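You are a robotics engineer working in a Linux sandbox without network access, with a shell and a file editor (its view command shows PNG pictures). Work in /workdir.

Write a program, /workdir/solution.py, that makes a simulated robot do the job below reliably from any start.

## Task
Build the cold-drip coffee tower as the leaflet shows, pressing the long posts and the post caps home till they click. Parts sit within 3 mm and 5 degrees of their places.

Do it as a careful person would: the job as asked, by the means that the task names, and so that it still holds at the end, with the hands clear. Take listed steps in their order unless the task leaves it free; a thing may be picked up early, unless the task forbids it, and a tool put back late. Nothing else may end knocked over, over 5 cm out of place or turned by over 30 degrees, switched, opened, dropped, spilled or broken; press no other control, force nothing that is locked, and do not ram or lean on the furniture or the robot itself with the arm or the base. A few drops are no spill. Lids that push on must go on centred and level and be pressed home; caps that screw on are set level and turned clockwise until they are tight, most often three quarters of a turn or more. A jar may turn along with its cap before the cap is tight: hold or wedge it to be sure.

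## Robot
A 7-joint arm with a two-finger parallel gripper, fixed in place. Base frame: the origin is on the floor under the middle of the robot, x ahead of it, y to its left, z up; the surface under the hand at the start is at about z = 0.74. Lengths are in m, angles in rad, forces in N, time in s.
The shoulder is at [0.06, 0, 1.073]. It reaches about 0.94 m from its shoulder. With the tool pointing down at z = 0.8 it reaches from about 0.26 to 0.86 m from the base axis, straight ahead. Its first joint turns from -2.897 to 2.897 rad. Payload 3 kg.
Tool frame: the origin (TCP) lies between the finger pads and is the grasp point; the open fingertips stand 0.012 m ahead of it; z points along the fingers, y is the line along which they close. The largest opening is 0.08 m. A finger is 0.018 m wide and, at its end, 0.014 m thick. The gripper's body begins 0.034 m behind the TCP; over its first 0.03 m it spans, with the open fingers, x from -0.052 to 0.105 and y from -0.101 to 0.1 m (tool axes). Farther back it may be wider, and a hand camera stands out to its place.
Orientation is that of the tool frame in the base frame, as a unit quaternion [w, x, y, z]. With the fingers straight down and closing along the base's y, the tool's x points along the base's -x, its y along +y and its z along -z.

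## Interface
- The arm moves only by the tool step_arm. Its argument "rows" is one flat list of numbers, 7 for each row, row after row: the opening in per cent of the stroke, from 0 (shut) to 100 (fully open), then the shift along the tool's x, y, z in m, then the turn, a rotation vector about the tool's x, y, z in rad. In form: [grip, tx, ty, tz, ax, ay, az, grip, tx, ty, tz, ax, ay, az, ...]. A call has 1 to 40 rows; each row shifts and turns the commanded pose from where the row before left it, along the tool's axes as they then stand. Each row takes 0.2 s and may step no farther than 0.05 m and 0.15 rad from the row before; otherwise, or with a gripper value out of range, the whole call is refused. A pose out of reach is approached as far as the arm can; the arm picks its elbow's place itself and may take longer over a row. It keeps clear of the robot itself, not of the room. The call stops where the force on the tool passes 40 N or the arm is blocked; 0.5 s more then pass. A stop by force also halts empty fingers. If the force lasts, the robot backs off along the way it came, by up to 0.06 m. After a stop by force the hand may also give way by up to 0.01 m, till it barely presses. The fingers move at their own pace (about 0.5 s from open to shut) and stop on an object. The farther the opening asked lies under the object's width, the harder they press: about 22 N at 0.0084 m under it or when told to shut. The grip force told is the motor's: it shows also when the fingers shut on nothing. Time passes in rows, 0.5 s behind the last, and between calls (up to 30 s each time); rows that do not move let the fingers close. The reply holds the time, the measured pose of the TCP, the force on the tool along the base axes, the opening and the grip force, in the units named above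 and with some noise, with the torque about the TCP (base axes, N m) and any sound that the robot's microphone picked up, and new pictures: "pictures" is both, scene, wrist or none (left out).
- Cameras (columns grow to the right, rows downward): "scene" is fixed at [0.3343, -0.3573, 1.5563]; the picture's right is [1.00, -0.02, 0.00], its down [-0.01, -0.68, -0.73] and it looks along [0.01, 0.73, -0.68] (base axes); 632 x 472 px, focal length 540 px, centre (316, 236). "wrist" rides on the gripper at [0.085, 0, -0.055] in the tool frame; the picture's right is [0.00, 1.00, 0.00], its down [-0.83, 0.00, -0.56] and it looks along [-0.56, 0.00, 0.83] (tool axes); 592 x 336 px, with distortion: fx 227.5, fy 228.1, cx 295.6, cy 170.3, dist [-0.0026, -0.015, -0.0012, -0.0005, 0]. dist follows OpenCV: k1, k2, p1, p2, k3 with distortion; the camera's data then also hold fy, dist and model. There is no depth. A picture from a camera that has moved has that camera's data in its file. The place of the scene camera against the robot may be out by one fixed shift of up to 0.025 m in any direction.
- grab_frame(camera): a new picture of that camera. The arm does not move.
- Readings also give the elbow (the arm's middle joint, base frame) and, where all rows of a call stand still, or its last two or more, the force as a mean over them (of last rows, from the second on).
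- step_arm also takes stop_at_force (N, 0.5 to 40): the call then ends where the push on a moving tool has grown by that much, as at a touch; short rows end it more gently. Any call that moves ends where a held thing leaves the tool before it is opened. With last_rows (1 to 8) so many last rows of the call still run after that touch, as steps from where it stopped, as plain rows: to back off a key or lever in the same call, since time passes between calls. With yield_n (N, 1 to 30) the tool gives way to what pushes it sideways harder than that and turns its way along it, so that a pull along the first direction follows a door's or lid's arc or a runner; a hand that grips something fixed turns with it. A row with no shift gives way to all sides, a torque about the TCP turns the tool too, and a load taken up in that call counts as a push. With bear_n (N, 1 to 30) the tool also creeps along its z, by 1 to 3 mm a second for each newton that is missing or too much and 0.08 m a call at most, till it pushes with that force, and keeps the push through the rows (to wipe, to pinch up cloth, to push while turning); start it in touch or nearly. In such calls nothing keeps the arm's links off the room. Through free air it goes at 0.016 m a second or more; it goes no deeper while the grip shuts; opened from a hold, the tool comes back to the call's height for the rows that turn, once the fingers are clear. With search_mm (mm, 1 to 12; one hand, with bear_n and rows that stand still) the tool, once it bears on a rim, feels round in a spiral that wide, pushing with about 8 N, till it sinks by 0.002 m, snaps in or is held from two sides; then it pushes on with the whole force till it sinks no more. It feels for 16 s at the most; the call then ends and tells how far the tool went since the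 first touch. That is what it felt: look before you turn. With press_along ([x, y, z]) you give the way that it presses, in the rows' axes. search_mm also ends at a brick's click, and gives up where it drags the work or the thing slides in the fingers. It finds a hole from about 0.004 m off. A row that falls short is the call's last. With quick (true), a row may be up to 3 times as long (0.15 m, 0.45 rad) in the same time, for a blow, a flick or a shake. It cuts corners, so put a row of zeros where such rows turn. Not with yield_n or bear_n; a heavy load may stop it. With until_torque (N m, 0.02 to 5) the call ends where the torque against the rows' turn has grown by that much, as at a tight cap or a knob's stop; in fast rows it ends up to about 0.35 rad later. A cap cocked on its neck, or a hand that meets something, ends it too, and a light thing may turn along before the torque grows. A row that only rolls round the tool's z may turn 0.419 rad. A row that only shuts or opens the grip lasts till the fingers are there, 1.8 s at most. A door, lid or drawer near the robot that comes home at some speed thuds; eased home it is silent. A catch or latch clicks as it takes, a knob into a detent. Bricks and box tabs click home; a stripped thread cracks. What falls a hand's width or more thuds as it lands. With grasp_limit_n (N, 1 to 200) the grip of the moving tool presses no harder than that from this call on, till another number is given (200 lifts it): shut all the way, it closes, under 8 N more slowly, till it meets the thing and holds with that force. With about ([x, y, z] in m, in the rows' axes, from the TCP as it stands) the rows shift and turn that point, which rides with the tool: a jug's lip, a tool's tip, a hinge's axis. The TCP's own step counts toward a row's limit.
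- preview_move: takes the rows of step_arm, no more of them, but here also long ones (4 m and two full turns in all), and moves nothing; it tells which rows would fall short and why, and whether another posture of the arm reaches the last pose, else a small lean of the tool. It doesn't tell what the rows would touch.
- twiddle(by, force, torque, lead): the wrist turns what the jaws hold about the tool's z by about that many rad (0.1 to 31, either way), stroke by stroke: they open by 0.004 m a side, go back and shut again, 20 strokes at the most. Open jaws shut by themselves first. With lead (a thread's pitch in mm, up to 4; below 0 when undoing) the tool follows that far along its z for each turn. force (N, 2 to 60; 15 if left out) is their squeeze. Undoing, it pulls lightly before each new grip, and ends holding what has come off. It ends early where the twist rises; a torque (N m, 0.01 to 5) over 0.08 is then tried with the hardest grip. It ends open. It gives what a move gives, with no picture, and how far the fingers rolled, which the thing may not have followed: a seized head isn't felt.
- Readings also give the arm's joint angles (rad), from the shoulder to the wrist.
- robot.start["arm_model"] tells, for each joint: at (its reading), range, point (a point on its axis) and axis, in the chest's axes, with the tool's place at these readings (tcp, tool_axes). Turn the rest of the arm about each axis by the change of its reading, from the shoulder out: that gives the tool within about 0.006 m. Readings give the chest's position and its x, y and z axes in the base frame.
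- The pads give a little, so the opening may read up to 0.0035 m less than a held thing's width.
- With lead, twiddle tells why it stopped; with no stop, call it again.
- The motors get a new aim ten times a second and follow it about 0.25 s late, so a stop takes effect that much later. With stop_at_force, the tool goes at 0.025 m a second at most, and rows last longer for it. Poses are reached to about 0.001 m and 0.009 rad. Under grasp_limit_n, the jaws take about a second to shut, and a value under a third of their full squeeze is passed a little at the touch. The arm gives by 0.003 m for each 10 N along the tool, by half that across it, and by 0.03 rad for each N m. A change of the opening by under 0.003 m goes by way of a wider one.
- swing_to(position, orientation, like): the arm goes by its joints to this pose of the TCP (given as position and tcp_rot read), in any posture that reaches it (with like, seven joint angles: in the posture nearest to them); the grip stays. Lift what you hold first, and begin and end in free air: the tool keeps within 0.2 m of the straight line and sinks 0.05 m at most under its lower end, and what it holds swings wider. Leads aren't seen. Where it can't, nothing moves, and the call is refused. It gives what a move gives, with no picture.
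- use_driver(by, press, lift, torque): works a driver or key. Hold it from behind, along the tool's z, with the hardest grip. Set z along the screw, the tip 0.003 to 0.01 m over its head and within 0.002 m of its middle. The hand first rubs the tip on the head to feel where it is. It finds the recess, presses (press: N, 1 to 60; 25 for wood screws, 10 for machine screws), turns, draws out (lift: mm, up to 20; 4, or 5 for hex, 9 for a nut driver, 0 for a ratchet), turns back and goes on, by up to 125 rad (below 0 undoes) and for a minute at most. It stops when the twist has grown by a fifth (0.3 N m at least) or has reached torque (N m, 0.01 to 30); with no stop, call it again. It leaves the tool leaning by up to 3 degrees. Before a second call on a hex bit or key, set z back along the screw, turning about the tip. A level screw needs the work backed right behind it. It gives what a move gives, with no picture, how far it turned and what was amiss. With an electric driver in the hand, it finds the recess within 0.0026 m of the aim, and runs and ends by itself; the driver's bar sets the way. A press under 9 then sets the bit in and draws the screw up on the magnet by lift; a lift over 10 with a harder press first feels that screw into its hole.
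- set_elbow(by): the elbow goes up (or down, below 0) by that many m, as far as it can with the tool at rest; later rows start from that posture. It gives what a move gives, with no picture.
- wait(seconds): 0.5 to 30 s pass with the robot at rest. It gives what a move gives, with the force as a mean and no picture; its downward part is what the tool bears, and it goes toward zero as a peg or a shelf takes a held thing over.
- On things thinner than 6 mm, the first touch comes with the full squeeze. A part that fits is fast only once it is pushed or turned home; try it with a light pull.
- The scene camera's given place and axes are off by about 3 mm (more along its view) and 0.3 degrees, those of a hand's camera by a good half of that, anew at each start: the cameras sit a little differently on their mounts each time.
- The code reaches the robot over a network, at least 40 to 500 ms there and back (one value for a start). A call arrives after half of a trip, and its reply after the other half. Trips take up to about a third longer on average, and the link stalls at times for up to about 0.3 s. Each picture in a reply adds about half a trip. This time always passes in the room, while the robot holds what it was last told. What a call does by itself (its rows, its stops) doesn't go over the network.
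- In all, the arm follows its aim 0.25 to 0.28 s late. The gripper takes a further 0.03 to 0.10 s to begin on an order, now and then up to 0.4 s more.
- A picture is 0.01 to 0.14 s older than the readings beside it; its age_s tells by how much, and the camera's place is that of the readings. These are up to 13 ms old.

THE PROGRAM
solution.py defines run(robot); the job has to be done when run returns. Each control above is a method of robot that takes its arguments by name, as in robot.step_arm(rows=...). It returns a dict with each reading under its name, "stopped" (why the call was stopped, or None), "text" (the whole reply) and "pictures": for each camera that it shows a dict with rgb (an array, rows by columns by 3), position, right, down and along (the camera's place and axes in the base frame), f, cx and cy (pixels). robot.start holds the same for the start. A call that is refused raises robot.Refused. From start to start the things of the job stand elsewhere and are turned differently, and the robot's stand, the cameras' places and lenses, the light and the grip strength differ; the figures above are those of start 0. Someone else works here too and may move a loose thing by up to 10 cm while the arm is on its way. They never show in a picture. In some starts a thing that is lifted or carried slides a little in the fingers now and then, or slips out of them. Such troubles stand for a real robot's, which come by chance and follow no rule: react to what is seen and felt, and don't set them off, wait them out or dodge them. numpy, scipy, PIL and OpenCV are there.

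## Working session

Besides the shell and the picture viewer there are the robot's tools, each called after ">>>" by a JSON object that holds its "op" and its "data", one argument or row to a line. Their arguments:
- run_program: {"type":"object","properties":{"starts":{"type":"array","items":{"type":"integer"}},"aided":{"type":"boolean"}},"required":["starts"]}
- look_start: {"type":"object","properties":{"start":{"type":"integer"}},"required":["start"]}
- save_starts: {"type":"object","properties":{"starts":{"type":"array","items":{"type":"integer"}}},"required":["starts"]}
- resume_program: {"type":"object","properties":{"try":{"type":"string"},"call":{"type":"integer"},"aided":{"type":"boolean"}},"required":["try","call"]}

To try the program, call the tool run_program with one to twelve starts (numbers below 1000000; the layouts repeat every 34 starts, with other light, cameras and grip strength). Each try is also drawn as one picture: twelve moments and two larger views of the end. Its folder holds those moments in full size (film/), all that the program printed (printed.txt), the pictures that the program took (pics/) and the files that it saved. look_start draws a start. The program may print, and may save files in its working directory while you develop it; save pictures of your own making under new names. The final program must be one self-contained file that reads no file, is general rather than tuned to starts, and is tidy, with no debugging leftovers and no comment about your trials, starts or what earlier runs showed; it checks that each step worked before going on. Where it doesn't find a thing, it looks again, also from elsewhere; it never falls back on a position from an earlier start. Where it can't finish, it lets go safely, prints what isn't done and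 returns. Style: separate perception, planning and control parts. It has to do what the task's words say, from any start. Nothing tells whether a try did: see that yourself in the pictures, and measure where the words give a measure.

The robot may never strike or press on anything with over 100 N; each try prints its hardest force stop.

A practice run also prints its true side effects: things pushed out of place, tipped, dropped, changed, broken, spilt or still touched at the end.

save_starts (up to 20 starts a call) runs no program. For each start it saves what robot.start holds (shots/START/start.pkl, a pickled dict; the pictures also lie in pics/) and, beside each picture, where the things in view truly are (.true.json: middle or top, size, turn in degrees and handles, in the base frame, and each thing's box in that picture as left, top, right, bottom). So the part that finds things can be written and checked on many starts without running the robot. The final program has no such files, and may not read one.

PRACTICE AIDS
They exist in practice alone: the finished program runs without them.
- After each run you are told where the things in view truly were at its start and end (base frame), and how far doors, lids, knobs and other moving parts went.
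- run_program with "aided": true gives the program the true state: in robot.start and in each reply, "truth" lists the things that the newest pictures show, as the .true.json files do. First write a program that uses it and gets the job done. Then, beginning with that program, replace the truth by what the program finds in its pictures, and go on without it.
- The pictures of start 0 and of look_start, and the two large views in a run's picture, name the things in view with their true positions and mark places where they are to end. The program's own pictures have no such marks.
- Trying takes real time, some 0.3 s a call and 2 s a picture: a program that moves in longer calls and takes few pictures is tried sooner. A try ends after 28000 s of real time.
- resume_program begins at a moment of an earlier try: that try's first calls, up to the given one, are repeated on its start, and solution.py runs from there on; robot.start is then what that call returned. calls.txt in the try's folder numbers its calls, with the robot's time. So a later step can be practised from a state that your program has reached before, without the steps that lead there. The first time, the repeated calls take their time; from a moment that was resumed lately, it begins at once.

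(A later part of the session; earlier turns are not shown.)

```bash
cd /workdir && cat src/h_job.py
```

```text
# ============================================================== the job

LOOK_HEIGHT = 15 * MM
CLOSE_REACHES = (12, 8, 5, 3, 2, 1.5)
TOUCH, NUDGE = 3.5, 8
CLICK_FORCES, REFIT_FORCES = (14, 22, 30), (3.5, 8, 3.5, 14, 3.5, 22)
PROBES = (1, 4, 6, 8)   # how often a part is tried in its seat after each new look at it
SETBACKS = 14


class Builder:
    def __init__(self, robot):
        self.arm, self.bench = Arm(robot), Bench()
        self.scene = View(robot.start['pictures']['scene'])
        self.correction = np.zeros(6)   # of the hand camera's place
        self.held = None                # the part in the fingers, its pose in the tool's axes
        self.way = None                 # the transfer begun last
        self.slid = 0.0                 # how far it has been seen to slide down since
        self.changed = True             # whether parts have come to new places since the last look ahead
        self.sweeps = 0                 # how often the table has been searched, each time from a little elsewhere

    # ---------------------------------------------------------- getting about

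    def load(self):
        balls = fingers(self.arm.jaws if self.held is None else self.arm.opening)
        return balls if self.held is None else np.vstack([balls, carried(self.held.kind, self.held.pose)])

    def raised(self, pose, margin):
        """The pose, as much higher as it takes for the arm and its load to be clear of everything."""
        balls = np.vstack([robot_balls(pose), placed(self.load(), pose)])
        return pose.shifted(rise_needed(balls, obstacles(self.bench), margin) * UP)

    def vantage(self, pose):
        """The pose, as much higher and nearer to the robot as it takes to be clear of everything and within reach."""
        while headroom(self.raised(pose, 0.04)) < 0 and outreach(pose.p) > 0.5:
            pose = pose.shifted(-0.01 * heading(azimuth(pose.p)))
        return self.raised(pose, 0.04)

    def route_to(self, goal):
        """Poses that lead to the goal, straight or else by way of a high place; None if there are none."""
        start, columns, load = self.arm.aim, obstacles(self.bench), self.load()
        high = resting_pose(azimuth(start.p + goal.p - SHOULDER))
        for slack, stops in product((5 * MM, 11 * MM, 17 * MM), ([start, goal], [start, high, goal])):
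            legs = [route(a, b, columns, load, self.held is not None, slack) for a, b in zip(stops, stops[1:])]
            if all(legs):
                return list(chain(*legs))
        return None

    def unwind(self):
        """Steep grips can leave the arm twisted or cramped. This undoes that, high up and with the hand empty."""
        room = headroom(self.arm.tool)
        if self.held is None and (self.arm.twisted or room < -0.02):
            places = [self.arm.tool, *(base.pose for base in self.bench.tower[:1])]
            highs = [resting_pose(azimuth(place.p)) for place in places]
            way = next((way for way in map(self.route_to, highs) if way and self.arm.can_follow(way)), None)
            if way:
                self.arm.move(way[0], *way)
            else:
                self.arm.climb(min(highs[0].p[2], self.arm.tool.p[2] + abs(room)))
            self.arm.swing_to(resting_pose(azimuth(self.arm.tool.p)))

    def travel(self, *goals):
        """Goes up, across and down to the first of the goals that it can get to, feeling its way at the end."""
        self.unwind()
        poses = next(filter(None, map(self.route_to, goals)), None)
        if poses is None:
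            raise Trouble('the arm has no clear way')
        self.arm.move(poses[0], *poses[:-1])
        self.arm.raise_elbow()
        if self.arm.feel(poses[-1].p - self.arm.aim.p, 5, stride=0.005):
            raise Trouble('the hand met something on its way down')

    def choose(self, ways):
        """The first of the transfers that the arm can make from here, or None."""
        self.unwind()
        for way in ways:
            if max(abs(way.take.pitch), abs(way.put.pitch)) < 25 * DEG:
                return way
            approach = self.route_to(way.path[0])
            if approach and self.arm.can_follow(approach + way.path):
                return way
        return None

    # ---------------------------------------------------------- looking

    def view(self, *poses):
        return View(self.arm.picture(*poses), self.arm.tool, self.arm.opening, self.correction)

    def views_from(self, poses):
        """A view from each pose, or from near it, with the empty hand. Poses that it cannot get to are left out."""
        views = []
        for pose in poses:
            self.unwind()
            way = self.route_to(self.vantage(pose))
            if way:
                self.arm.move(way[0])
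                self.arm.jaws = 4 * MM
                views.append(self.view(*way))
                self.arm.raise_elbow()
        return views or [self.view()]

    def find_base(self):
        """Roughly where the base is: from the scene camera, or else by looking round."""
        guesses = Chart([self.scene], SHOULDER, 0.9).guesses(BASE, 1)
        ahead = azimuth(self.arm.tool.p)
        for turn in (0, -70, 70):
            if not guesses:
                views = self.views_from(survey_poses(polar(0.55, ahead + turn * DEG, TABLE))[0])
                guesses = Chart(views, SHOULDER, 0.9).guesses(BASE, 1)
        if not guesses:
            raise Trouble('the tower base is nowhere to be seen')
        return guesses[0][0]

    def survey(self):
        """Looks over the whole table, calibrates the hand camera on the base, and finds the parts."""
        middle = self.find_base()
        near, between_rows, far = survey_poses(middle)
        views = self.views_from(near + between_rows)
        twins = self.views_from([pose.nudged([0, shift, 0, 0, 0, 0]) for pose in far for shift in (-0.015, 0.015)])
        views += twins[::2]
        seen = views
        for _ in range(3):
            middle = next((point for point, _ in Chart(seen, middle, 0.25).guesses(BASE, 1)), middle)
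            seen = self.views_from(poses_round(middle, 0.24))
            base = with_sockets(seen, Part(BASE, standing(middle)))
            self.correction, base.pose, fit = calibrate(seen + best_views(views, base, 4), base)
            if fit.support > 0.6:
                break
        else:
            raise Trouble('the tower base could not be measured')
        for view in views + twins + seen:
            view.camera = view.given.nudged(self.correction)
        self.bench.tower = [base]
        self.bench.take_in(Chart(views + seen, middle, 0.7))
        self.bench.clutter = clutter_in(zip(twins[::2], twins[1::2]), self.bench.parts)
        self.search(views + seen)
        self.bench.clutter = clutter_in(zip(twins[::2], twins[1::2]), self.bench.parts)
        self.bench.spots = Chart(views + seen, middle, 0.7).table_points(self.bench.parts)
        self.bench.before = (views + seen, [copy(part) for part in self.bench.parts])

    def search(self, views=()):
        """Looks over the whole table, from two sides if need be, for whatever is missing."""
        middle, views = self.bench.tower[0].pose.p, list(views)
        for turned in (np.pi, 0.0):
            if self.bench.missing():
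                self.sweeps += 1
                views += self.views_from(chain(*survey_poses(middle, turned + 0.3 * np.sin(self.sweeps))))
                self.find_standing(views, middle, 0.7)
        self.find_strays(views, middle, 0.7)

    def look_closer(self, part, views):
        """The part as it shows from close by, whichever way up it is; None if it is not there."""
        others = [other for other in self.bench.parts if other is not part]
        closer = self.views_from(poses_close_to(part.middle, obstacles(self.bench, part)))
        return find_astray(closer + best_views(views, part, 2), part.kind, others, poses_near(part))

    def find_standing(self, views, middle, half):
        """Seeks the missing parts upright on the table, and makes sure that each one found has not in fact toppled."""
        for part in self.bench.take_in(Chart(views, middle, half)):
            seen = self.look_closer(part, views)
            if seen and not seen.upright:
                part.pose = seen.pose

    def find_strays(self, views, middle, half):
        """Seeks the missing parts in any pose, and goes to have a close look at each that the views suggest."""
        for kind in self.bench.missing():
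            part = self.bench.stray(views, kind, middle, half)
            part = part and self.look_closer(part, views)
            if part:
                self.bench.take_back(part)

    def review(self, place):
        """Looks round a place where something went wrong, and finds the parts that are no longer where they were."""
        bench = self.bench
        views = self.views_from(poses_round(place, 0.26))
        if norm(flat(place - bench.tower[0].pose.p)) < 0.15 and not bench.follow_tower(views):
            views += self.views_from(poses_round(bench.tower[0].pose.p, 0.4))
            if not bench.follow_tower(views):
                raise Trouble('the tower is nowhere to be seen')
        bench.check(views, place)
        self.find_standing(views, place, 0.25)
        self.find_strays(views, place, 0.25)
        self.search()
        self.changed = True

    def measure_tower(self, view):
        """Follows the tower if the view shows it to have slid a little."""
        held = [Part(self.held.kind, view.tool @ self.held.pose)] if self.held else []
        others = [part for part in self.bench.parts + held if part not in self.bench.steady]
        motion, fit = locate([view], self.bench.steady, others, 2 * MM, 0.02, CLOSE_REACHES[1:])
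        if fit.count > 60:
            if fit.support < 0.4:
                raise Trouble('the tower is not where it was')
            self.bench.move_tower(motion)

    def regrasp(self, grasp):
        self.slid += max(self.arm.tool(self.held.pose.p)[2] - self.arm.tool(grasp.p)[2], 0)
        self.held.pose = grasp

    def measure_grasp(self, *poses):
        view = self.view(*poses)
        self.regrasp(locate_in_hand(view, self.held.kind, self.held.pose))
        return view

    # ---------------------------------------------------------- handling

    def take(self, way):
        """Looks at the part once more from just over it, grips it and lifts it."""
        self.way, part, kind, arm = way, way.part, way.part.kind, self.arm
        tool = way.take.on(part)
        over = (columns_of([part])[:, 2].max() + LOOK_HEIGHT + way.take.depth - tool.p[2]) * UP
        arm.jaws = way.take.opening(jaw_gap(part))
        self.travel(tool.shifted(over))
        turns = kind is SHELF or not part.upright
        motion, fit = locate([self.view()], [part], self.bench.parts, 4 * MM, 0.03 * turns, CLOSE_REACHES)
        if fit.support < 0.45:
            raise Trouble(f'the {kind.name} is not where it was')
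        part.pose = motion @ part.pose
        way.take.yaw += motion.yaw
        tool = way.take.on(part)
        if arm.sink_to(tool, TOUCH):
            if arm.tool.p[2] > tool.p[2] + 4 * MM:
                raise Trouble(f'the fingers met something over the {kind.name}')
            tool = at_height(tool, arm.tool.p[2] + 1.5 * MM)
        arm.settle_at(tool, 1.0 * MM)
        arm.set_jaws(0)
        if abs(arm.opening + 1 * MM - way.take.width) > 2.2 * MM:
            arm.set_jaws(way.take.opening(jaw_gap(part)))
            raise Trouble(f'the fingers did not get hold of the {kind.name}')
        self.held = Part(kind, squared_up(kind, arm.tool.inverse() @ part.pose))
        self.bench.remove(part)
        out, self.slid = way_out(part, self.bench.tower), 0.0
        part.pose = (arm.tool @ self.held.pose if way.take.skew else part.pose).shifted(out)
        self.measure_grasp(*(arm.aim.shifted(share * LIFT * UP) for share in (0.13, 0.33, 0.6, 1)))
        if arm.feel(out, NUDGE, stride=0.005):
            raise Trouble(f'the {kind.name} is caught under the shelf')

    def holding_at(self, goal, grip):
        """The tool's pose, near that grip, at which the held part is at the goal."""
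        grasp, R = self.held.pose, hand_down(grip.yaw, grip.pitch)
        R = swing_between(R @ grasp.axis, goal.axis) @ R
        if self.held.kind is SHELF and self.way.part.upright:
            R = rotation(UP * wrap(goal.yaw - Pose(R=R @ grasp.R).yaw, 120 * DEG)) @ R
        return Pose(goal.p - R @ grasp.p, R)

    def lower_into(self, goal, grip, entry, probes, misses, beyond=4 * MM, slack=1.6 * MM):
        """Lowers the held part to the goal, or up to beyond it. Tells whether it clicked home or came within slack.

        Where it catches on a rim, the place is added to misses, and the part is lifted and tried a little to the side.
        """
        arm, axes, clicks = self.arm, np.array([heading(grip.yaw), heading(grip.yaw + np.pi / 2)]), self.arm.clicks

        def offset():
            return (arm.tool @ self.held.pose).p - goal.p

        for _ in range(probes):
            start = self.holding_at(goal, grip).shifted((entry + 3 * MM) * UP + next_probe(misses) @ axes)
            if not arm.sink_to(start, TOUCH):
                arm.settle_at(start, 0.6 * MM)
                depth = max(beyond, self.slid * (self.slid > 2.5 * MM))
                for force, stride in ((TOUCH, 2 * MM), (NUDGE, 1 * MM)):
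                    arm.feel(-(offset()[2] + depth) * UP, force, stride)
                    if offset()[2] < (5 if arm.clicks > clicks else 1.6) * MM:
                        return True
            if self.held.kind is SHELF:   # it is held by one side, so a touch tips it in the fingers
                self.measure_grasp()
            else:
                self.regrasp(self.held.pose.shifted(slide_in_hand(self.view(), self.held.kind, self.held.pose)))
            if offset()[2] < slack:
                return True
            misses.append(axes @ offset())
            clear = flat(offset()) + (max(entry, offset()[2]) + 5 * MM) * UP
            arm.move(self.holding_at(goal, grip).shifted(clear), stride=0.005, rest=2)
        return False

    def let_go(self):
        """Opens the fingers and draws them up off the part. Returns the part where it was left."""
        part, arm = Part(self.held.kind, self.arm.tool @ self.held.pose), self.arm
        self.held = None
        arm.set_jaws(self.way.put.opening(RELEASE_GAP))
        rise = columns_of([part])[:, 2].max() + 0.025 - arm.aim.p[2]
        higher = np.clip(headroom(arm.aim), rise, rise + 0.035)
        arm.move(arm.aim.shifted(rise * UP), arm.aim.shifted(higher * UP), stride=0.01)
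        return part

    def set_down(self, goal, grip, slot=None):
        """Puts the held part on the table, or back in its slot of the rack."""
        entry = self.held.kind.entry * MM if slot else 0.0
        self.travel(self.holding_at(goal, grip).shifted((entry + HOVER) * UP))
        self.measure_grasp()
        if not slot:
            if not self.arm.sink_to(self.holding_at(goal, grip).shifted(5 * MM * UP), TOUCH):
                self.arm.feel(-(9 * MM + self.slid) * UP, TOUCH)
        elif not self.lower_into(goal, grip, entry, sum(PROBES), []):
            raise Trouble(f'the {self.held.kind.name} does not go back into the rack')
        part = self.let_go()
        self.bench.add(Part(part.kind, goal if slot else Pose(flat(part.pose.p) + goal.p[2] * UP, goal.R), slot))

    def press(self, part, forces, clicks):
        """Presses on a part with the shut fingers, with each force in turn, until that many joints have clicked."""
        arm, tool = self.arm, pressing_pose(part, self.bench)
        if tool is not None:
            arm.jaws = 0
            self.travel(tool.shifted(8 * MM * UP))
            arm.settle_at(tool.shifted(5 * MM * UP), 1.0 * MM)
            for force in forces:
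                if arm.clicks < clicks:
                    arm.feel((tool.p[2] - arm.tool.p[2] - 14 * MM) * UP, force, stride=0.001)
            arm.move(tool.shifted(20 * MM * UP), stride=0.01)

    # ---------------------------------------------------------- the steps

    def line_up(self, step, way):
        """Brings the held part near its seat, and measures it and the tower in one view. Returns seat and grip."""
        hover = self.holding_at(way.goal, way.put).shifted(((step.kind.entry - step.drop) * MM + HOVER) * UP)
        self.travel(self.raised(within_reach(hover.shifted(backdrop_shift(way, hover, self.bench.tower))), 0.02), hover)
        self.measure_tower(self.measure_grasp())
        seat = min(seats(step, self.bench.tower), key=lambda pose: norm(pose.p - way.goal.p))
        grip = replace(way.put, yaw=way.put.yaw + seat.yaw - way.goal.yaw)
        hover = self.holding_at(seat, grip).shifted((step.kind.entry * MM + HOVER) * UP)
        if hover.p[2] > self.arm.tool.p[2] + 3 * MM:
            self.arm.move(self.arm.aim.shifted((hover.p[2] - self.arm.tool.p[2]) * UP))
        return seat, grip

    def fit(self, step, way):
        """Puts the held part into its seat."""
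        misses, entry = [], (step.kind.entry - step.drop) * MM
        for probes in PROBES:
            grasp = self.held.pose
            seat, grip = self.line_up(step, way)
            if norm(grasp.p - self.held.pose.p) > 1.5 * MM:
                misses.clear()
            if self.lower_into(seat.shifted(step.drop * MM * UP), grip, entry, probes, misses,
                               beyond=0.0 if step.drop else 4 * MM, slack=entry / 4 if step.socket else 1.6 * MM):
                break
        else:
            raise Trouble(f'the {step.kind.name} does not go in')
        if step.lead:
            aim = seat.shifted((step.drop * UP + step.lead * heading(grip.yaw)) * MM)
            self.arm.settle_at(self.holding_at(aim, grip), 0.4 * MM)
        self.confirm(Part(step.kind, standing(seat.p, self.let_go().pose.yaw)))

    def confirm(self, part):
        """Adds a part just let go to the tower if it shows in its seat: from over it or, if in doubt, all round."""
        bench, view = self.bench, self.view()
        bench.tower.append(part)
        pose = seated([view], part, bench.parts, 0.5)
        if pose is None:
            views = self.views_from(poses_close_to(part.middle, obstacles(bench, part)))
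            pose = seated(best_views(views + [view], part, 4), part, bench.parts, 0.45)
        if pose is None:
            bench.tower.remove(part)
            raise Trouble(f'the {part.kind.name} does not sit right', part.middle)
        self.measure_tower(view)
        if part.kind not in POSTS:
            part.pose = pose

    def clicks_due(self):
        return sum(step.clicks for step in LEAFLET) - sum(step.clicks for step in steps_left(self.bench.tower))

    def secure(self):
        """Presses on the pillars in turn, as long as a joint that should be home was last heard to be loose."""
        for force in REFIT_FORCES:
            for part in pillar_tops(self.bench.tower):
                if self.arm.clicks < self.clicks_due():
                    self.press(part, [force], self.clicks_due())

    def move_aside(self, ways):
        """Takes a part to a clear place, by the first of these ways that the arm can make. Tells whether it did."""
        way = self.choose(ways)
        if way:
            self.take(way)
            self.set_down(way.goal, way.put)
            self.bench.staged.append(self.bench.loose[-1].middle)
            if not (way.part.upright and way.goal.lean < UPRIGHT):
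                self.review(self.bench.loose[-1].middle)
        return way is not None

    def shove(self, part):
        """Pushes a part to where the hand can take it. Tells whether there was a way."""
        arm = self.arm
        for down, start, end in shoves(part, self.bench):
            arm.jaws = 0
            approach = self.route_to(down)
            if approach and arm.can_follow([*approach, start, end]):
                self.travel(down)
                arm.settle_at(down, 1.0 * MM)
                with suppress(Trouble):
                    if not arm.feel(start.p - down.p, TOUCH, stride=0.004):
                        arm.feel(end.p - start.p, TOUCH, stride=0.004)
                for pose in (start, down):
                    arm.feel(pose.p + 3 * MM * UP - arm.aim.p, NUDGE, stride=0.004)
                self.bench.shunned.append(down)
                self.review(part.middle + (end.p - start.p) / 2)
                return True
        return False

    def make_way(self, part):
        """Moves a part to where the hand can bring it from, or else what stands in its way. Tells whether it could."""
        bench = self.bench
        if self.move_aside(chain(ways_to_stand(part, bench), ways_to_lay(part, bench))):
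            return True
        moved = [self.move_aside(ways_to_stand(other, bench)) for other in in_the_way(part, bench)]
        return any(moved) or self.shove(part)

    def prepare(self):
        """Sees to one part that has fallen over or is badly placed. Tells whether there was any."""
        bench = self.bench
        for part in list(bench.loose):
            in_turn, on_top = part.kind is steps_left(bench.tower)[0].kind, perched(part, bench)
            if part.upright and (in_turn or not on_top):
                continue
            by_tower = norm(flat(part.middle - bench.tower[0].pose.p)) < BASE.radius + part.kind.height / 2
            awkward = onward_cost(part, bench) > EASY if in_turn or part.kind.stands else by_tower or on_top
            if awkward and not bench.is_staged(part) and self.move_aside(ways_to_lay(part, bench)):
                return True
            if self.move_aside(ways_to_stand(part, bench)):
                return True
        return any(self.make_way(part) for part in stranded(bench) if not bench.is_staged(part))

    def advance(self, step):
        """Does the step, or what has to be done before it."""
        if self.bench.tower[-1].kind in (LONG_POST, CAP) and not step.clicks:
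            self.secure()
        if self.changed and self.prepare():
            return
        self.changed = False
        wanted = [part for part in self.bench.loose if part.kind is step.kind]
        if not wanted:
            self.search()
            if not any(part.kind is step.kind for part in self.bench.loose):
                raise Lost(f'the {step.kind.name} is nowhere to be seen')
            return
        way = self.choose(ways_to_fit(step, self.bench))
        if way is None:
            if not any(self.make_way(part) for part in wanted):
                raise Trouble(f'the hand cannot get at the {step.kind.name}', wanted[0].middle)
            return
        self.take(way)
        self.arm.clicks = min(self.arm.clicks, self.clicks_due())
        clicks = self.arm.clicks + 1
        self.fit(step, way)
        if step.clicks and self.arm.clicks < clicks:
            self.press(self.bench.tower[-1], CLICK_FORCES, clicks)

    def free_hand(self):
        """Puts back what is held, and lifts the hand clear."""
        arm = self.arm
        if self.held and arm.opening < self.way.take.width - 5 * MM:
            self.held = None
        self.unwind()
        if arm.feel(self.raised(arm.aim, HOVER).p - arm.aim.p, 12, stride=0.005) and self.held:
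            self.let_go()
        if self.held:
            try:
                self.set_down(self.way.part.pose, self.way.take, self.way.part.slot)
            except Trouble as trouble:
                if self.held and not isinstance(trouble, Dropped):
                    arm.feel((TABLE + 0.016 - arm.tool.p[2]) * UP, TOUCH, stride=0.005)
                    self.let_go()
                self.held = None

    def withdraw(self):
        """Takes the hand up and away from the tower."""
        place = self.bench.tower[0].pose if self.bench.tower else self.arm.tool
        self.travel(resting_pose(azimuth(place.p) + 40 * DEG))

    def build(self):
        """Works through the leaflet. After a setback it looks at what has changed and goes on from there."""
        self.survey()
        place, setbacks = None, 0
        for _ in range(len(LEAFLET) + 3 * SETBACKS):
            try:
                if place is not None:
                    self.free_hand()
                    self.review(place)
                    place = None
                for step in steps_left(self.bench.tower)[:1]:
                    self.advance(step)
                if not steps_left(self.bench.tower):
                    return self.secure()
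            except Trouble as trouble:
                print(f'Setback: {trouble}.')
                place = next(point for point in (place, trouble.place, self.arm.tool.p) if point is not None)
                setbacks += 1
                if isinstance(trouble, Dropped):
                    self.held = None
                else:
                    self.bench.shunned += [self.arm.tool, *(self.way.path[:1] if self.way else ())]
                if setbacks == SETBACKS:
                    break

    def report(self):
        left = [step.kind.name for step in steps_left(self.bench.tower)]
        if left:
            print(f'Not done: these parts are not in the tower: {", ".join(left)}.')
        if self.arm.clicks < self.clicks_due():
            print('Not done: a post or a cap was not heard to click home.')
        elif not left:
            print('The tower is built.')


def run(robot):
    builder = Builder(robot)
    for stage in (builder.build, builder.free_hand, builder.withdraw):
        try:
            stage()
        except Exception as failure:
            print(f'Stopped: {failure}.')
    builder.report()
```

```bash
cd /workdir && grep -n "def seats" -A32 src/*.py; grep -n "LEAFLET = " -B22 -A22 src/c_kit.py; grep -n "def take_back" -A22 src/*.py; cat dev/drop.py | head -120; cat dev/drops.json
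```

```text
src/c_kit.py:192:def seats(step, tower):
src/c_kit.py-193-    """The free places in the tower for the part of this step.
src/c_kit.py-194-
src/c_kit.py-195-    One in the middle lies halfway from its guide to the tower's axis, so that the play of the parts does not add up.
src/c_kit.py-196-    """
src/c_kit.py-197-    base, guide = tower[0].pose, [part.pose for part in tower if part.kind is step.guide][-1]
src/c_kit.py-198-    places = guide(SOCKETS * MM) if step.socket else [(guide.p + base.p) / 2]
src/c_kit.py-199-    poses = [standing(flat(place) + (TABLE + step.height * MM) * UP, base.yaw) for place in places]
src/c_kit.py-200-    return [pose for pose in poses
src/c_kit.py-201-            if not any(part.kind is step.kind and norm(part.pose.p - pose.p) < 0.02 for part in tower)]
src/c_kit.py-202-
src/c_kit.py-203-
src/c_kit.py-204-def sits_at(part, pose):
src/c_kit.py-205-    return norm(part.pose.p - pose.p) < part.kind.play * MM and part.pose.lean < 3.5 * DEG
148-
149-    @property
150-    def lowest(self):
151-        return self.pose.p[2] + (self.kind.corners @ [-np.sin(self.pose.lean), np.cos(self.pose.lean)]).min()
152-
153-
154-def racked(rack, slots):
155-    return [Part(kind, rack @ Pose(np.array([u, v, kind.raised]) * MM), (kind, u, v)) for kind, u, v in slots]
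156-
157-
158-@dataclass
159-class Step:
160-    """One line of the leaflet: a kind is lined up with its guide, its foot that many mm over the table."""
161-    kind: Kind
162-    guide: Kind
163-    height: float
164-    socket: bool = False
165-    clicks: bool = False
166-    drop: float = 1.5   # how far over its seat it is let go, to settle by its own weight
167-    lead: float = 0     # for a part that nothing guides as it falls: how far ahead of the hand it is aimed
168-
169-
170:LEAFLET = [*[Step(LONG_POST, BASE, 9.5, socket=True, clicks=True, drop=3)] * 3,
171-           Step(CARAFE, BASE, 17.2),
172-           Step(FUNNEL_LID, CARAFE, 114.2),
173-           Step(SHELF, BASE, 172.5),
174-           Step(CYLINDER, SHELF, 166.5),
175-           Step(FILTER, CYLINDER, 174, drop=18, lead=1),
176-           Step(SHOWER_LID, CYLINDER, 234.5),
177-           *[Step(SHORT_POST, BASE, 184.2, socket=True)] * 3,
178-           Step(SHELF, BASE, 289.8),
179-           *[Step(CAP, SHELF, 301.5, socket=True, clicks=True, drop=0)] * 3,
180-           Step(FLASK, SHELF, 285.7),
181-           Step(FLASK_LID, FLASK, 382.3),
182-           Step(NEEDLE, FLASK_LID, 295)]
183-
184-
185-def steps_left(tower):
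186-    left = list(LEAFLET)
187-    for part in tower[1:]:
188-        left.remove(next(step for step in left if step.kind is part.kind))
189-    return left
190-
191-
192-def seats(step, tower):
src/e_find.py:549:    def take_back(self, part):
src/e_find.py-550-        """Adds a part that was astray: to the tower or the rack if it has fallen into a place there."""
src/e_find.py-551-        seat = next((seat for seat in self.open_seats(part.kind) if sits_at(part, seat)), None)
src/e_find.py-552-        if seat:
src/e_find.py-553-            self.tower.append(Part(part.kind, seat) if part.kind in POSTS else part)
src/e_find.py-554-        else:
src/e_find.py-555-            self.add(next((home for home in self.homes(part.kind) if sits_at(part, home.pose)), part))
src/e_find.py-556-
src/e_find.py-557-    def check(self, views, place):
src/e_find.py-558-        """Forgets the parts near a place that are gone, and those that lie there or stand right at it.
src/e_find.py-559-
src/e_find.py-560-        They have to be found afresh. Of the tower, only the uncovered parts count.
src/e_find.py-561-        """
src/e_find.py-562-        uncovered = [part for index, part in enumerate(self.tower) if index and not any(
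src/e_find.py-563-            norm(flat(later.pose.p - part.pose.p)) < later.kind.radius for later in self.tower[index + 1:])]
src/e_find.py-564-        self.doubted = [part for part in self.loose
src/e_find.py-565-                        if not part.slot and norm(flat(part.middle - place)) < (0.04 if part.upright else 0.12)]
src/e_find.py-566-        self.loose = [part for part in self.loose if part not in self.doubted]
src/e_find.py-567-        for part in self.loose + uncovered:
src/e_find.py-568-            if norm(flat(part.middle - place)) < 0.2:
src/e_find.py-569-                motion, fit = locate(best_views(views, part, 4), [part], self.parts + self.doubted,
src/e_find.py-570-                                     swivel=0.03 * (part.kind is SHELF))
src/e_find.py-571-                if part in uncovered:

# ---- forced drops (development only)
import os as _os, re as _rx, json as _js
_start = int((_rx.findall(r'start(\d+)', _os.getcwd()) or [-1])[-1])
_plan = _js.load(open('/workdir/dev/drops.json')).get(str(_start), {})
_drops, _stop, _count = [tuple(d) for d in _plan.get('drops', [])], _plan.get('stop'), {}
class _Done(Exception): pass
_take0, _travel0, _advance0 = Builder.take, Builder.travel, Builder.advance
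def _take(b, way):
    _count[way.part.kind.name] = _count.get(way.part.kind.name, 0) + 1
    _take0(b, way)
def _travel(b, *goals):
    goal = next(g for g in goals if b.route_to(g) or g is goals[-1])
    hit = [d for d in _drops if b.held and d[0] == b.held.kind.name and d[1] == _count[d[0]]]
    if hit:
        _drops.remove(hit[0]); poses = b.route_to(goal); steps = b.arm.steps(poses[:-1], 0.04)
        k = max(int(hit[0][2] * len(steps)), 0)
        if k > 3: b.arm.move(*steps[:k - 3])
        rows = b.arm.rows(steps[max(k - 3, 0):k + 3])
        for i in range(7 * min(k, 2), len(rows), 7): rows[i] = min(100, (b.way.take.hold.width + 12) / .8)
        b.arm.note(b.arm.robot.step_arm(rows=rows)); b.arm.aim = b.arm.tool
        b.arm.set_jaws(0); _log('  FORCED DROP', hit[0], _mm(b.arm.tool.p))
        raise Dropped('the part slipped out of the fingers')
    _travel0(b, *goals)
def _advance(b, step):
    if _stop and len(b.bench.tower) >= _stop: raise _Done()
    _advance0(b, step)
Builder.take, Builder.travel, Builder.advance = _take, _travel, _advance
_build0 = Builder.build
def _build(b):
    try: _build0(b)
    except _Done: pass
Builder.build = _build
SETBACKS = _plan.get('setbacks', 6)
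_run1 = run
def run(robot):
    if not _plan: return print('no plan', _os.getcwd())
    _run1(robot)
_survey0, _advance1, _hid = Builder.survey, Builder.advance, []
def _survey(b):
    _survey0(b)
    if 'tangent' in _plan:
        B = b.bench; part = next(p for p in B.loose if p.kind is SHORT_POST); c = B.tower[0].pose.p
        F = imagined(B, gone=[p for p in B.loose if p.kind not in (CAP, FLASK, FLASK_LID, NEEDLE)]); F.tower = list(B.tower)
        for step in LEAFLET[:11]: F.tower.append(Part(step.kind, seats(step, F.tower)[0]))
        for a, s in product(np.arange(0, 360, 30) * DEG + azimuth(c), (1, -1)):
            t = s * heading(a + np.pi / 2); pose = pointing(c + _plan['tangent'] * MM * heading(a) + .01 * UP - .0645 * t, t); laid = Part(SHORT_POST, pose)
            if clearances(np.c_[pose(np.linspace(0, .129, 9)[:, None] * UP), [.01] * 9], obstacles(B)).min() < .004 or can_take(laid, imagined(F, come=[laid])): continue
            way = b.choose(transfers(part, pose, B))
            if way and next(shoves(laid, imagined(F, come=[laid])), None):
                b.take(way); b.set_down(way.goal, way.put); _hid.append(B.clutter); B.clutter = np.vstack([B.clutter, columns_of([B.loose.pop()])]); _log('  TANGENT laid'); break
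def _advance2(b, step):
    if _hid and len(b.bench.tower) == 12: b.bench.clutter = _hid.pop()
    _advance1(b, step)
Builder.survey, Builder.advance = _survey, _advance2
{"143":{"doubt":1,"setbacks":14},
 "214":{"doubt":1,"setbacks":14},
 "144":{"drops":[["filter disc",1,0.15],["post cap",1,0.15],["valve needle",1,0.15]],"setbacks":14},
 "145":{"drops":[["filter disc",1,0.35],["post cap",2,0.3],["shower lid",1,0.1]],"setbacks":14},
 "147":{"drops":[["filter disc",1,0.55],["post cap",3,0.55]],"setbacks":14},
 "148":{"drops":[["filter disc",1,0.25],["post cap",1,0.4],["post cap",3,0.2]],"setbacks":14}}
```

>>> {"op": "run_program", "data": {
  "starts": [163,164,165,166,167,168,169,170]
}}

```text
start 163: the program ran to its end; ended at 1181 s after 464 calls; force stops 0; side effects: none; picture: runs/043_start163/film.png
truly, at the start (base frame, m): tower base middle [0.362, 0.494, 0.751], turned 55.0 degrees; short post middle [0.469, 0.387, 0.822], turned -50.0 degrees; short post middle [0.505, 0.344, 0.822], turned -50.0 degrees; short post middle [0.542, 0.302, 0.822], turned -50.0 degrees; round shelf middle [0.181, 0.597, 0.746], turned -45.0 degrees; round shelf middle [-0.036, 0.741, 0.746], turned 98.0 degrees; glass carafe middle [0.408, 0.248, 0.792], turned 145.0 degrees; funnel lid middle [0.058, 0.415, 0.75], turned 56.0 degrees; grounds cylinder middle [0.351, 0.126, 0.777], turned -12.0 degrees; filter disc middle [0.065, 0.525, 0.769], turned -46.0 degrees; shower lid middle [-0.032, 0.51, 0.749], turned -56.0 degrees; water flask middle [0.542, 0.069, 0.792], turned -137.0 degrees; flask lid middle [0.165, 0.804, 0.75], turned 75.0 degrees; valve needle middle [0.576, 0.261, 0.807], turned -50.0 degrees; long post middle [0.524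, 0.41, 0.839], turned -50.0 degrees; post cap middle [0.224, 0.417, 0.751], turned -2.0 degrees
truly, at the end (base frame, m): tower base middle [0.362, 0.494, 0.751], turned 55.0 degrees; short post middle [0.308, 0.532, 0.989], turned -85.0 degrees; short post middle [0.422, 0.522, 0.989], turned -116.0 degrees; short post middle [0.356, 0.428, 0.989], turned 44.0 degrees; round shelf middle [0.362, 0.495, 0.918], turned 175.0 degrees; round shelf middle [0.363, 0.494, 1.035], turned 54.0 degrees; glass carafe middle [0.361, 0.494, 0.809], turned 129.0 degrees; funnel lid middle [0.362, 0.495, 0.864], turned 116.0 degrees; grounds cylinder middle [0.362, 0.494, 0.944], turned 23.0 degrees; filter disc middle [0.361, 0.494, 0.943], turned -82.0 degrees; shower lid middle [0.362, 0.495, 0.984], turned -101.0 degrees; water flask middle [0.362, 0.494, 1.078], turned -92.0 degrees; flask lid middle [0.361, 0.494, 1.132], turned 33.0 degrees; valve needle middle [0.361, 0.494, 1.098], turned -25.0 degrees; long post middle [0.308, 0.533, 0.844], turned -95.0 degrees; post cap middle [0.422, 0.522, 1.052], turned -7.0 degrees
Setback: the flask lid is not where it was.
The tower is built.

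start 164: the program ran to its end; ended at 1125 s after 460 calls; force stops 0; side effects: none; picture: runs/043_start164/film.png
truly, at the start (base frame, m): tower base middle [0.421, 0.294, 0.751], turned -34.0 degrees; short post middle [0.602, 0.194, 0.822], turned -13.0 degrees; short post middle [0.657, 0.181, 0.822], turned -13.0 degrees; short post middle [0.711, 0.169, 0.822], turned -13.0 degrees; round shelf middle [0.326, 0.515, 0.746], turned 40.0 degrees; round shelf middle [0.018, 0.583, 0.746], turned -146.0 degrees; glass carafe middle [0.598, 0.402, 0.792], turned -31.0 degrees; funnel lid middle [0.458, 0.099, 0.75], turned -129.0 degrees; grounds cylinder middle [0.547, 0.015, 0.777], turned 152.0 degrees; filter disc middle [0.23, 0.328, 0.769], turned -131.0 degrees; shower lid middle [0.117, 0.35, 0.749], turned -55.0 degrees; water flask middle [0.667, -0.087, 0.792], turned -13.0 degrees; flask lid middle [0.226, 0.673, 0.75], turned 37.0 degrees; valve needle middle [0.763, 0.157, 0.807], turned -13.0 degrees; long post middle [0.632, 0.244, 0.839], turned -13.0 degrees; post cap middle [0.251, 0.199, 0.751], turned -8.0 degrees
truly, at the end (base frame, m): tower base middle [0.42, 0.294, 0.751], turned -34.0 degrees; short post middle [0.355, 0.298, 0.989], turned 26.0 degrees; short post middle [0.458, 0.349, 0.989], turned 46.0 degrees; short post middle [0.45, 0.234, 0.989], turned 26.0 degrees; round shelf middle [0.42, 0.294, 0.918], turned -34.0 degrees; round shelf middle [0.421, 0.294, 1.035], turned -154.0 degrees; glass carafe middle [0.42, 0.295, 0.809], turned -25.0 degrees; funnel lid middle [0.421, 0.294, 0.864], turned -42.0 degrees; grounds cylinder middle [0.419, 0.293, 0.944], turned 178.0 degrees; filter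 disc middle [0.419, 0.292, 0.943], turned -125.0 degrees; shower lid middle [0.419, 0.293, 0.984], turned -79.0 degrees; water flask middle [0.42, 0.294, 1.078], turned 34.0 degrees; flask lid middle [0.42, 0.293, 1.132], turned 25.0 degrees; valve needle middle [0.42, 0.293, 1.098], turned 6.0 degrees; long post middle [0.355, 0.299, 0.844], turned 16.0 degrees; post cap middle [0.458, 0.349, 1.052], turned -62.0 degrees
The tower is built.

start 165: the program ran to its end; ended at 1065 s after 496 calls; force stops 0; side effects: none; picture: runs/043_start165/film.png
truly, at the start (base frame, m): tower base middle [0.365, 0.357, 0.751], turned -46.0 degrees; short post middle [0.604, 0.3, 0.822], turned -9.0 degrees; short post middle [0.66, 0.291, 0.822], turned -9.0 degrees; short post middle [0.715, 0.282, 0.822], turned -9.0 degrees; round shelf middle [0.241, 0.545, 0.746], turned 52.0 degrees; round shelf middle [-0.009, 0.661, 0.746], turned -180.0 degrees; glass carafe middle [0.308, 0.191, 0.792], turned -170.0 degrees; funnel lid middle [0.201, 0.379, 0.75], turned -47.0 degrees; grounds cylinder middle [0.576, 0.161, 0.777], turned -48.0 degrees; filter disc middle [0.232, 0.307, 0.769], turned -113.0 degrees; shower lid middle [0.028, 0.453, 0.749], turned 161.0 degrees; water flask middle [0.452, -0.003, 0.792], turned 76.0 degrees; flask lid middle [0.149, 0.767, 0.75], turned -104.0 degrees; valve needle middle [0.767, 0.274, 0.807], turned -9.0 degrees; long post middle [0.631, 0.352, 0.839], turned -9.0 degrees; post cap middle [0.482, 0.47, 0.751], turned -21.0 degrees
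truly, at the end (base frame, m): tower base middle [0.365, 0.357, 0.751], turned -46.0 degrees; short post middle [0.302, 0.376, 0.989], turned 44.0 degrees; short post middle [0.381, 0.293, 0.989], turned -6.0 degrees; short post middle [0.413, 0.403, 0.989], turned 44.0 degrees; round shelf middle [0.366, 0.357, 0.918], turned -46.0 degrees; round shelf middle [0.365, 0.357, 1.035], turned -166.0 degrees; glass carafe middle [0.365, 0.357, 0.809], turned -166.0 degrees; grounds cylinder middle [0.366, 0.356, 0.944], turned -4.0 degrees; filter disc middle [0.364, 0.357, 0.943], turned -81.0 degrees; shower lid middle [0.365, 0.355, 0.984], turned 105.0 degrees; water flask middle [0.365, 0.357, 1.078], turned 130.0 degrees; flask lid middle [0.364, 0.356, 1.132], turned -110.0 degrees; valve needle middle [0.364, 0.356, 1.098], turned 24.0 degrees; long post middle [0.302, 0.376, 0.844], turned 23.0 degrees; post cap middle [0.302, 0.376, 1.052], turned 84.0 degrees; long post middle [0.381, 0.293, 0.844], turned -26.0 degrees
The tower is built.

start 166: the program ran to its end; ended at 1045 s after 486 calls; force stops 0; side effects: none; picture: runs/043_start166/film.png
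truly, at the start (base frame, m): tower base middle [0.372, 0.354, 0.751], turned -51.0 degrees; short post middle [0.53, 0.296, 0.822], turned -36.0 degrees; short post middle [0.575, 0.263, 0.822], turned -36.0 degrees; short post middle [0.621, 0.23, 0.822], turned -36.0 degrees; round shelf middle [0.258, 0.555, 0.746], turned -45.0 degrees; round shelf middle [-0.009, 0.593, 0.746], turned 148.0 degrees; glass carafe middle [0.41, 0.163, 0.792], turned -45.0 degrees; funnel lid middle [0.441, 0.499, 0.75], turned -134.0 degrees; grounds cylinder middle [0.53, 0.076, 0.777], turned -91.0 degrees; filter disc middle [0.247, 0.197, 0.769], turned -126.0 degrees; shower lid middle [0.057, 0.422, 0.749], turned -65.0 degrees; water flask middle [0.646, -0.076, 0.792], turned -94.0 degrees; flask lid middle [0.158, 0.707, 0.75], turned -69.0 degrees; valve needle middle [0.664, 0.199, 0.807], turned -36.0 degrees; long post middle [0.578, 0.33, 0.839], turned -36.0 degrees; post cap middle [0.337, 0.205, 0.751], turned -102.0 degrees
truly, at the end (base frame, m): tower base middle [0.372, 0.354, 0.751], turned -51.0 degrees; short post middle [0.311, 0.378, 0.989], turned -112.0 degrees; short post middle [0.424, 0.396, 0.989], turned 19.0 degrees; short post middle [0.383, 0.289, 0.989], turned 69.0 degrees; round shelf middle [0.373, 0.354, 0.918], turned -51.0 degrees; round shelf middle [0.372, 0.354, 1.035], turned 69.0 degrees; glass carafe middle [0.373, 0.354, 0.809], turned -66.0 degrees; funnel lid middle [0.373, 0.354, 0.864], turned -148.0 degrees; grounds cylinder middle [0.373, 0.353, 0.944], turned -32.0 degrees; filter disc middle [0.374, 0.353, 0.943], turned -97.0 degrees; shower lid middle [0.374, 0.353, 0.984], turned -95.0 degrees; water flask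 middle [0.373, 0.354, 1.078], turned -35.0 degrees; flask lid middle [0.372, 0.354, 1.132], turned -101.0 degrees; valve needle middle [0.372, 0.354, 1.098], turned -2.0 degrees; long post middle [0.311, 0.377, 0.844], turned 29.0 degrees; post cap middle [0.424, 0.396, 1.052], turned -133.0 degrees
Setback: the part slipped out of the fingers.
The tower is built.

start 167: the program ran to its end; ended at 997 s after 427 calls; force stops 0; side effects: none; picture: runs/043_start167/film.png
truly, at the start (base frame, m): tower base middle [0.519, 0.359, 0.751], turned -46.0 degrees; short post middle [0.61, 0.264, 0.822], turned -41.0 degrees; short post middle [0.652, 0.228, 0.822], turned -41.0 degrees; short post middle [0.694, 0.191, 0.822], turned -41.0 degrees; round shelf middle [0.364, 0.59, 0.746], turned -45.0 degrees; round shelf middle [0.111, 0.676, 0.746], turned -89.0 degrees; glass carafe middle [0.418, 0.239, 0.792], turned 29.0 degrees; funnel lid middle [0.297, 0.422, 0.75], turned 136.0 degrees; grounds cylinder middle [0.912, 0.215, 0.777], turned 21.0 degrees; filter disc middle [0.244, 0.47, 0.769], turned -42.0 degrees; shower lid middle [0.152, 0.414, 0.749], turned 141.0 degrees; water flask middle [0.646, 0.02, 0.792], turned -126.0 degrees; flask lid middle [0.286, 0.811, 0.75], turned -167.0 degrees; valve needle middle [0.734, 0.156, 0.807], turned -41.0 degrees; long post middle [0.66, 0.295, 0.839], turned -41.0 degrees; post cap middle [0.297, 0.296, 0.751], turned -108.0 degrees
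truly, at the end (base frame, m): tower base middle [0.519, 0.359, 0.751], turned -46.0 degrees; short post middle [0.455, 0.377, 0.989], turned 74.0 degrees; short post middle [0.534, 0.294, 0.989], turned 4.0 degrees; round shelf middle [0.519, 0.358, 0.918], turned -46.0 degrees; round shelf middle [0.519, 0.358, 1.035], turned -46.0 degrees; glass carafe middle [0.518, 0.358, 0.809], turned 43.0 degrees; grounds cylinder middle [0.519, 0.359, 0.944], turned -15.0 degrees; filter disc middle [0.519, 0.359, 0.943], turned -78.0 degrees; water flask middle [0.52, 0.359, 1.078], turned -92.0 degrees; flask lid middle [0.519, 0.358, 1.132], turned 135.0 degrees; valve needle middle [0.518, 0.358, 1.098], turned -16.0 degrees; long post middle [0.455, 0.377, 0.844], turned 13.0 degrees; post cap middle [0.455, 0.377, 1.052], turned -104.0 degrees; long post middle [0.566, 0.404, 0.844], turned 14.0 degrees; post cap middle [0.566, 0.404, 1.052], turned 108.0 degrees; long post middle [0.534, 0.294, 0.844], turned -46.0 degrees
The tower is built.

start 168: the program ran to its end; ended at 1052 s after 428 calls; force stops 0; side effects: none; picture: runs/043_start168/film.png
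truly, at the start (base frame, m): tower base middle [0.521, 0.436, 0.751], turned -131.0 degrees; short post middle [0.656, 0.362, 0.822], turned -66.0 degrees; short post middle [0.679, 0.311, 0.822], turned -66.0 degrees; short post middle [0.702, 0.26, 0.822], turned -66.0 degrees; round shelf middle [0.329, 0.626, 0.746], turned -45.0 degrees; round shelf middle [0.063, 0.702, 0.746], turned -76.0 degrees; glass carafe middle [0.389, 0.268, 0.792], turned -38.0 degrees; funnel lid middle [0.273, 0.473, 0.75], turned -35.0 degrees; grounds cylinder middle [0.617, 0.182, 0.777], turned 117.0 degrees; filter disc middle [0.534, 0.609, 0.769], turned 136.0 degrees; shower lid middle [0.161, 0.455, 0.749], turned -58.0 degrees; water flask middle [0.663, 0.0, 0.792], turned -14.0 degrees; flask lid middle [0.198, 0.833, 0.75], turned -154.0 degrees; valve needle middle [0.723, 0.212, 0.807], turned -66.0 degrees; long post middle [0.714, 0.369, 0.839], turned -66.0 degrees; post cap middle [0.257, 0.386, 0.751], turned -13.0 degrees
truly, at the end (base frame, m): tower base middle [0.521, 0.436, 0.751], turned -131.0 degrees; short post middle [0.459, 0.415, 0.989], turned -141.0 degrees; short post middle [0.534, 0.501, 0.989], turned -131.0 degrees; short post middle [0.571, 0.393, 0.989], turned 28.0 degrees; round shelf middle [0.521, 0.436, 0.918], turned -11.0 degrees; round shelf middle [0.521, 0.437, 1.035], turned -131.0 degrees; glass carafe middle [0.522, 0.436, 0.809], turned 1.0 degrees; grounds cylinder middle [0.522, 0.435, 0.944], turned 146.0 degrees; filter disc middle [0.522, 0.436, 0.943], turned 46.0 degrees; water flask middle [0.52, 0.437, 1.078], turned 26.0 degrees; flask lid middle [0.52, 0.438, 1.132], turned 165.0 degrees; valve needle middle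 [0.52, 0.438, 1.098], turned -41.0 degrees; long post middle [0.458, 0.415, 0.844], turned -111.0 degrees; post cap middle [0.571, 0.393, 1.052], turned -24.0 degrees; long post middle [0.533, 0.501, 0.844], turned -141.0 degrees; post cap middle [0.534, 0.501, 1.052], turned 101.0 degrees
The tower is built.

start 169: the program ran to its end; ended at 1299 s after 574 calls; force stops 0; side effects: none; picture: runs/043_start169/film.png
truly, at the start (base frame, m): tower base middle [0.404, 0.488, 0.751], turned -121.0 degrees; short post middle [0.561, 0.394, 0.822], turned -29.0 degrees; short post middle [0.61, 0.367, 0.822], turned -29.0 degrees; short post middle [0.659, 0.34, 0.822], turned -29.0 degrees; round shelf middle [0.22, 0.625, 0.746], turned 62.0 degrees; round shelf middle [-0.014, 0.738, 0.746], turned 110.0 degrees; glass carafe middle [0.378, 0.259, 0.792], turned -135.0 degrees; funnel lid middle [0.093, 0.49, 0.75], turned 51.0 degrees; grounds cylinder middle [0.528, 0.039, 0.777], turned -137.0 degrees; filter disc middle [0.193, 0.433, 0.769], turned 129.0 degrees; shower lid middle [0.034, 0.546, 0.749], turned -56.0 degrees; water flask middle [0.622, 0.134, 0.792], turned -75.0 degrees; flask lid middle [0.164, 0.806, 0.75], turned 73.0 degrees; valve needle middle [0.705, 0.314, 0.807], turned -29.0 degrees; long post middle [0.604, 0.435, 0.839], turned -29.0 degrees; post cap middle [0.494, 0.295, 0.751], turned 173.0 degrees
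truly, at the end (base frame, m): tower base middle [0.404, 0.488, 0.751], turned -121.0 degrees; short post middle [0.347, 0.457, 0.989], turned -101.0 degrees; short post middle [0.405, 0.554, 0.989], turned 19.0 degrees; short post middle [0.46, 0.454, 0.989], turned 49.0 degrees; round shelf middle [0.405, 0.488, 0.918], turned 119.0 degrees; round shelf middle [0.404, 0.488, 1.035], turned 119.0 degrees; glass carafe middle [0.405, 0.487, 0.809], turned -86.0 degrees; grounds cylinder middle [0.404, 0.488, 0.944], turned -88.0 degrees; filter disc middle [0.404, 0.487, 0.943], turned 128.0 degrees; water flask middle [0.403, 0.487, 1.078], turned -27.0 degrees; flask lid middle [0.404, 0.488, 1.132], turned 31.0 degrees; valve needle middle [0.404, 0.488, 1.098], turned 7.0 degrees; long post middle [0.346, 0.456, 0.844], turned 29.0 degrees; post cap middle [0.405, 0.553, 1.052], turned 161.0 degrees; long post middle [0.405, 0.554, 0.844], turned -1.0 degrees; post cap middle [0.46, 0.454, 1.052], turned -121.0 degrees
Setback: the shower lid is not where it was.
The tower is built.

start 170: the program ran to its end; ended at 941 s after 417 calls; force stops 0; side effects: none; picture: runs/043_start170/film.png
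truly, at the start (base frame, m): tower base middle [0.413, 0.433, 0.751], turned -43.0 degrees; short post middle [0.544, 0.336, 0.822], turned -32.0 degrees; short post middle [0.591, 0.306, 0.822], turned -32.0 degrees; short post middle [0.639, 0.276, 0.822], turned -32.0 degrees; round shelf middle [0.289, 0.687, 0.746], turned -44.0 degrees; round shelf middle [-0.057, 0.729, 0.746], turned 21.0 degrees; glass carafe middle [0.512, 0.233, 0.792], turned 8.0 degrees; funnel lid middle [0.278, 0.376, 0.75], turned 48.0 degrees; grounds cylinder middle [0.467, 0.107, 0.777], turned 148.0 degrees; filter disc middle [0.129, 0.574, 0.769], turned -62.0 degrees; shower lid middle [0.042, 0.499, 0.749], turned -53.0 degrees; water flask middle [0.643, 0.104, 0.792], turned 35.0 degrees; flask lid middle [0.201, 0.827, 0.75], turned 119.0 degrees; valve needle middle [0.683, 0.247, 0.807], turned -32.0 degrees; long post middle [0.589, 0.373, 0.839], turned -32.0 degrees; post cap middle [0.223, 0.403, 0.751], turned 125.0 degrees
truly, at the end (base frame, m): tower base middle [0.413, 0.433, 0.751], turned -43.0 degrees; short post middle [0.349, 0.448, 0.989], turned -93.0 degrees; short post middle [0.458, 0.481, 0.989], turned 37.0 degrees; short post middle [0.431, 0.37, 0.989], turned 76.0 degrees; round shelf middle [0.414, 0.434, 0.918], turned -43.0 degrees; round shelf middle [0.413, 0.433, 1.035], turned -44.0 degrees; glass carafe middle [0.413, 0.433, 0.809], turned 24.0 degrees; funnel lid middle [0.414, 0.434, 0.864], turned -144.0 degrees; grounds cylinder middle [0.414, 0.434, 0.944], turned -176.0 degrees; filter disc middle [0.412, 0.436, 0.943], turned -95.0 degrees; shower lid middle [0.414, 0.434, 0.984], turned -97.0 degrees; water flask middle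 [0.413, 0.433, 1.078], turned 61.0 degrees; flask lid middle [0.412, 0.433, 1.132], turned 85.0 degrees; valve needle middle [0.412, 0.433, 1.098], turned -5.0 degrees; long post middle [0.349, 0.449, 0.844], turned 27.0 degrees; post cap middle [0.458, 0.481, 1.052], turned 131.0 degrees
The tower is built.
```

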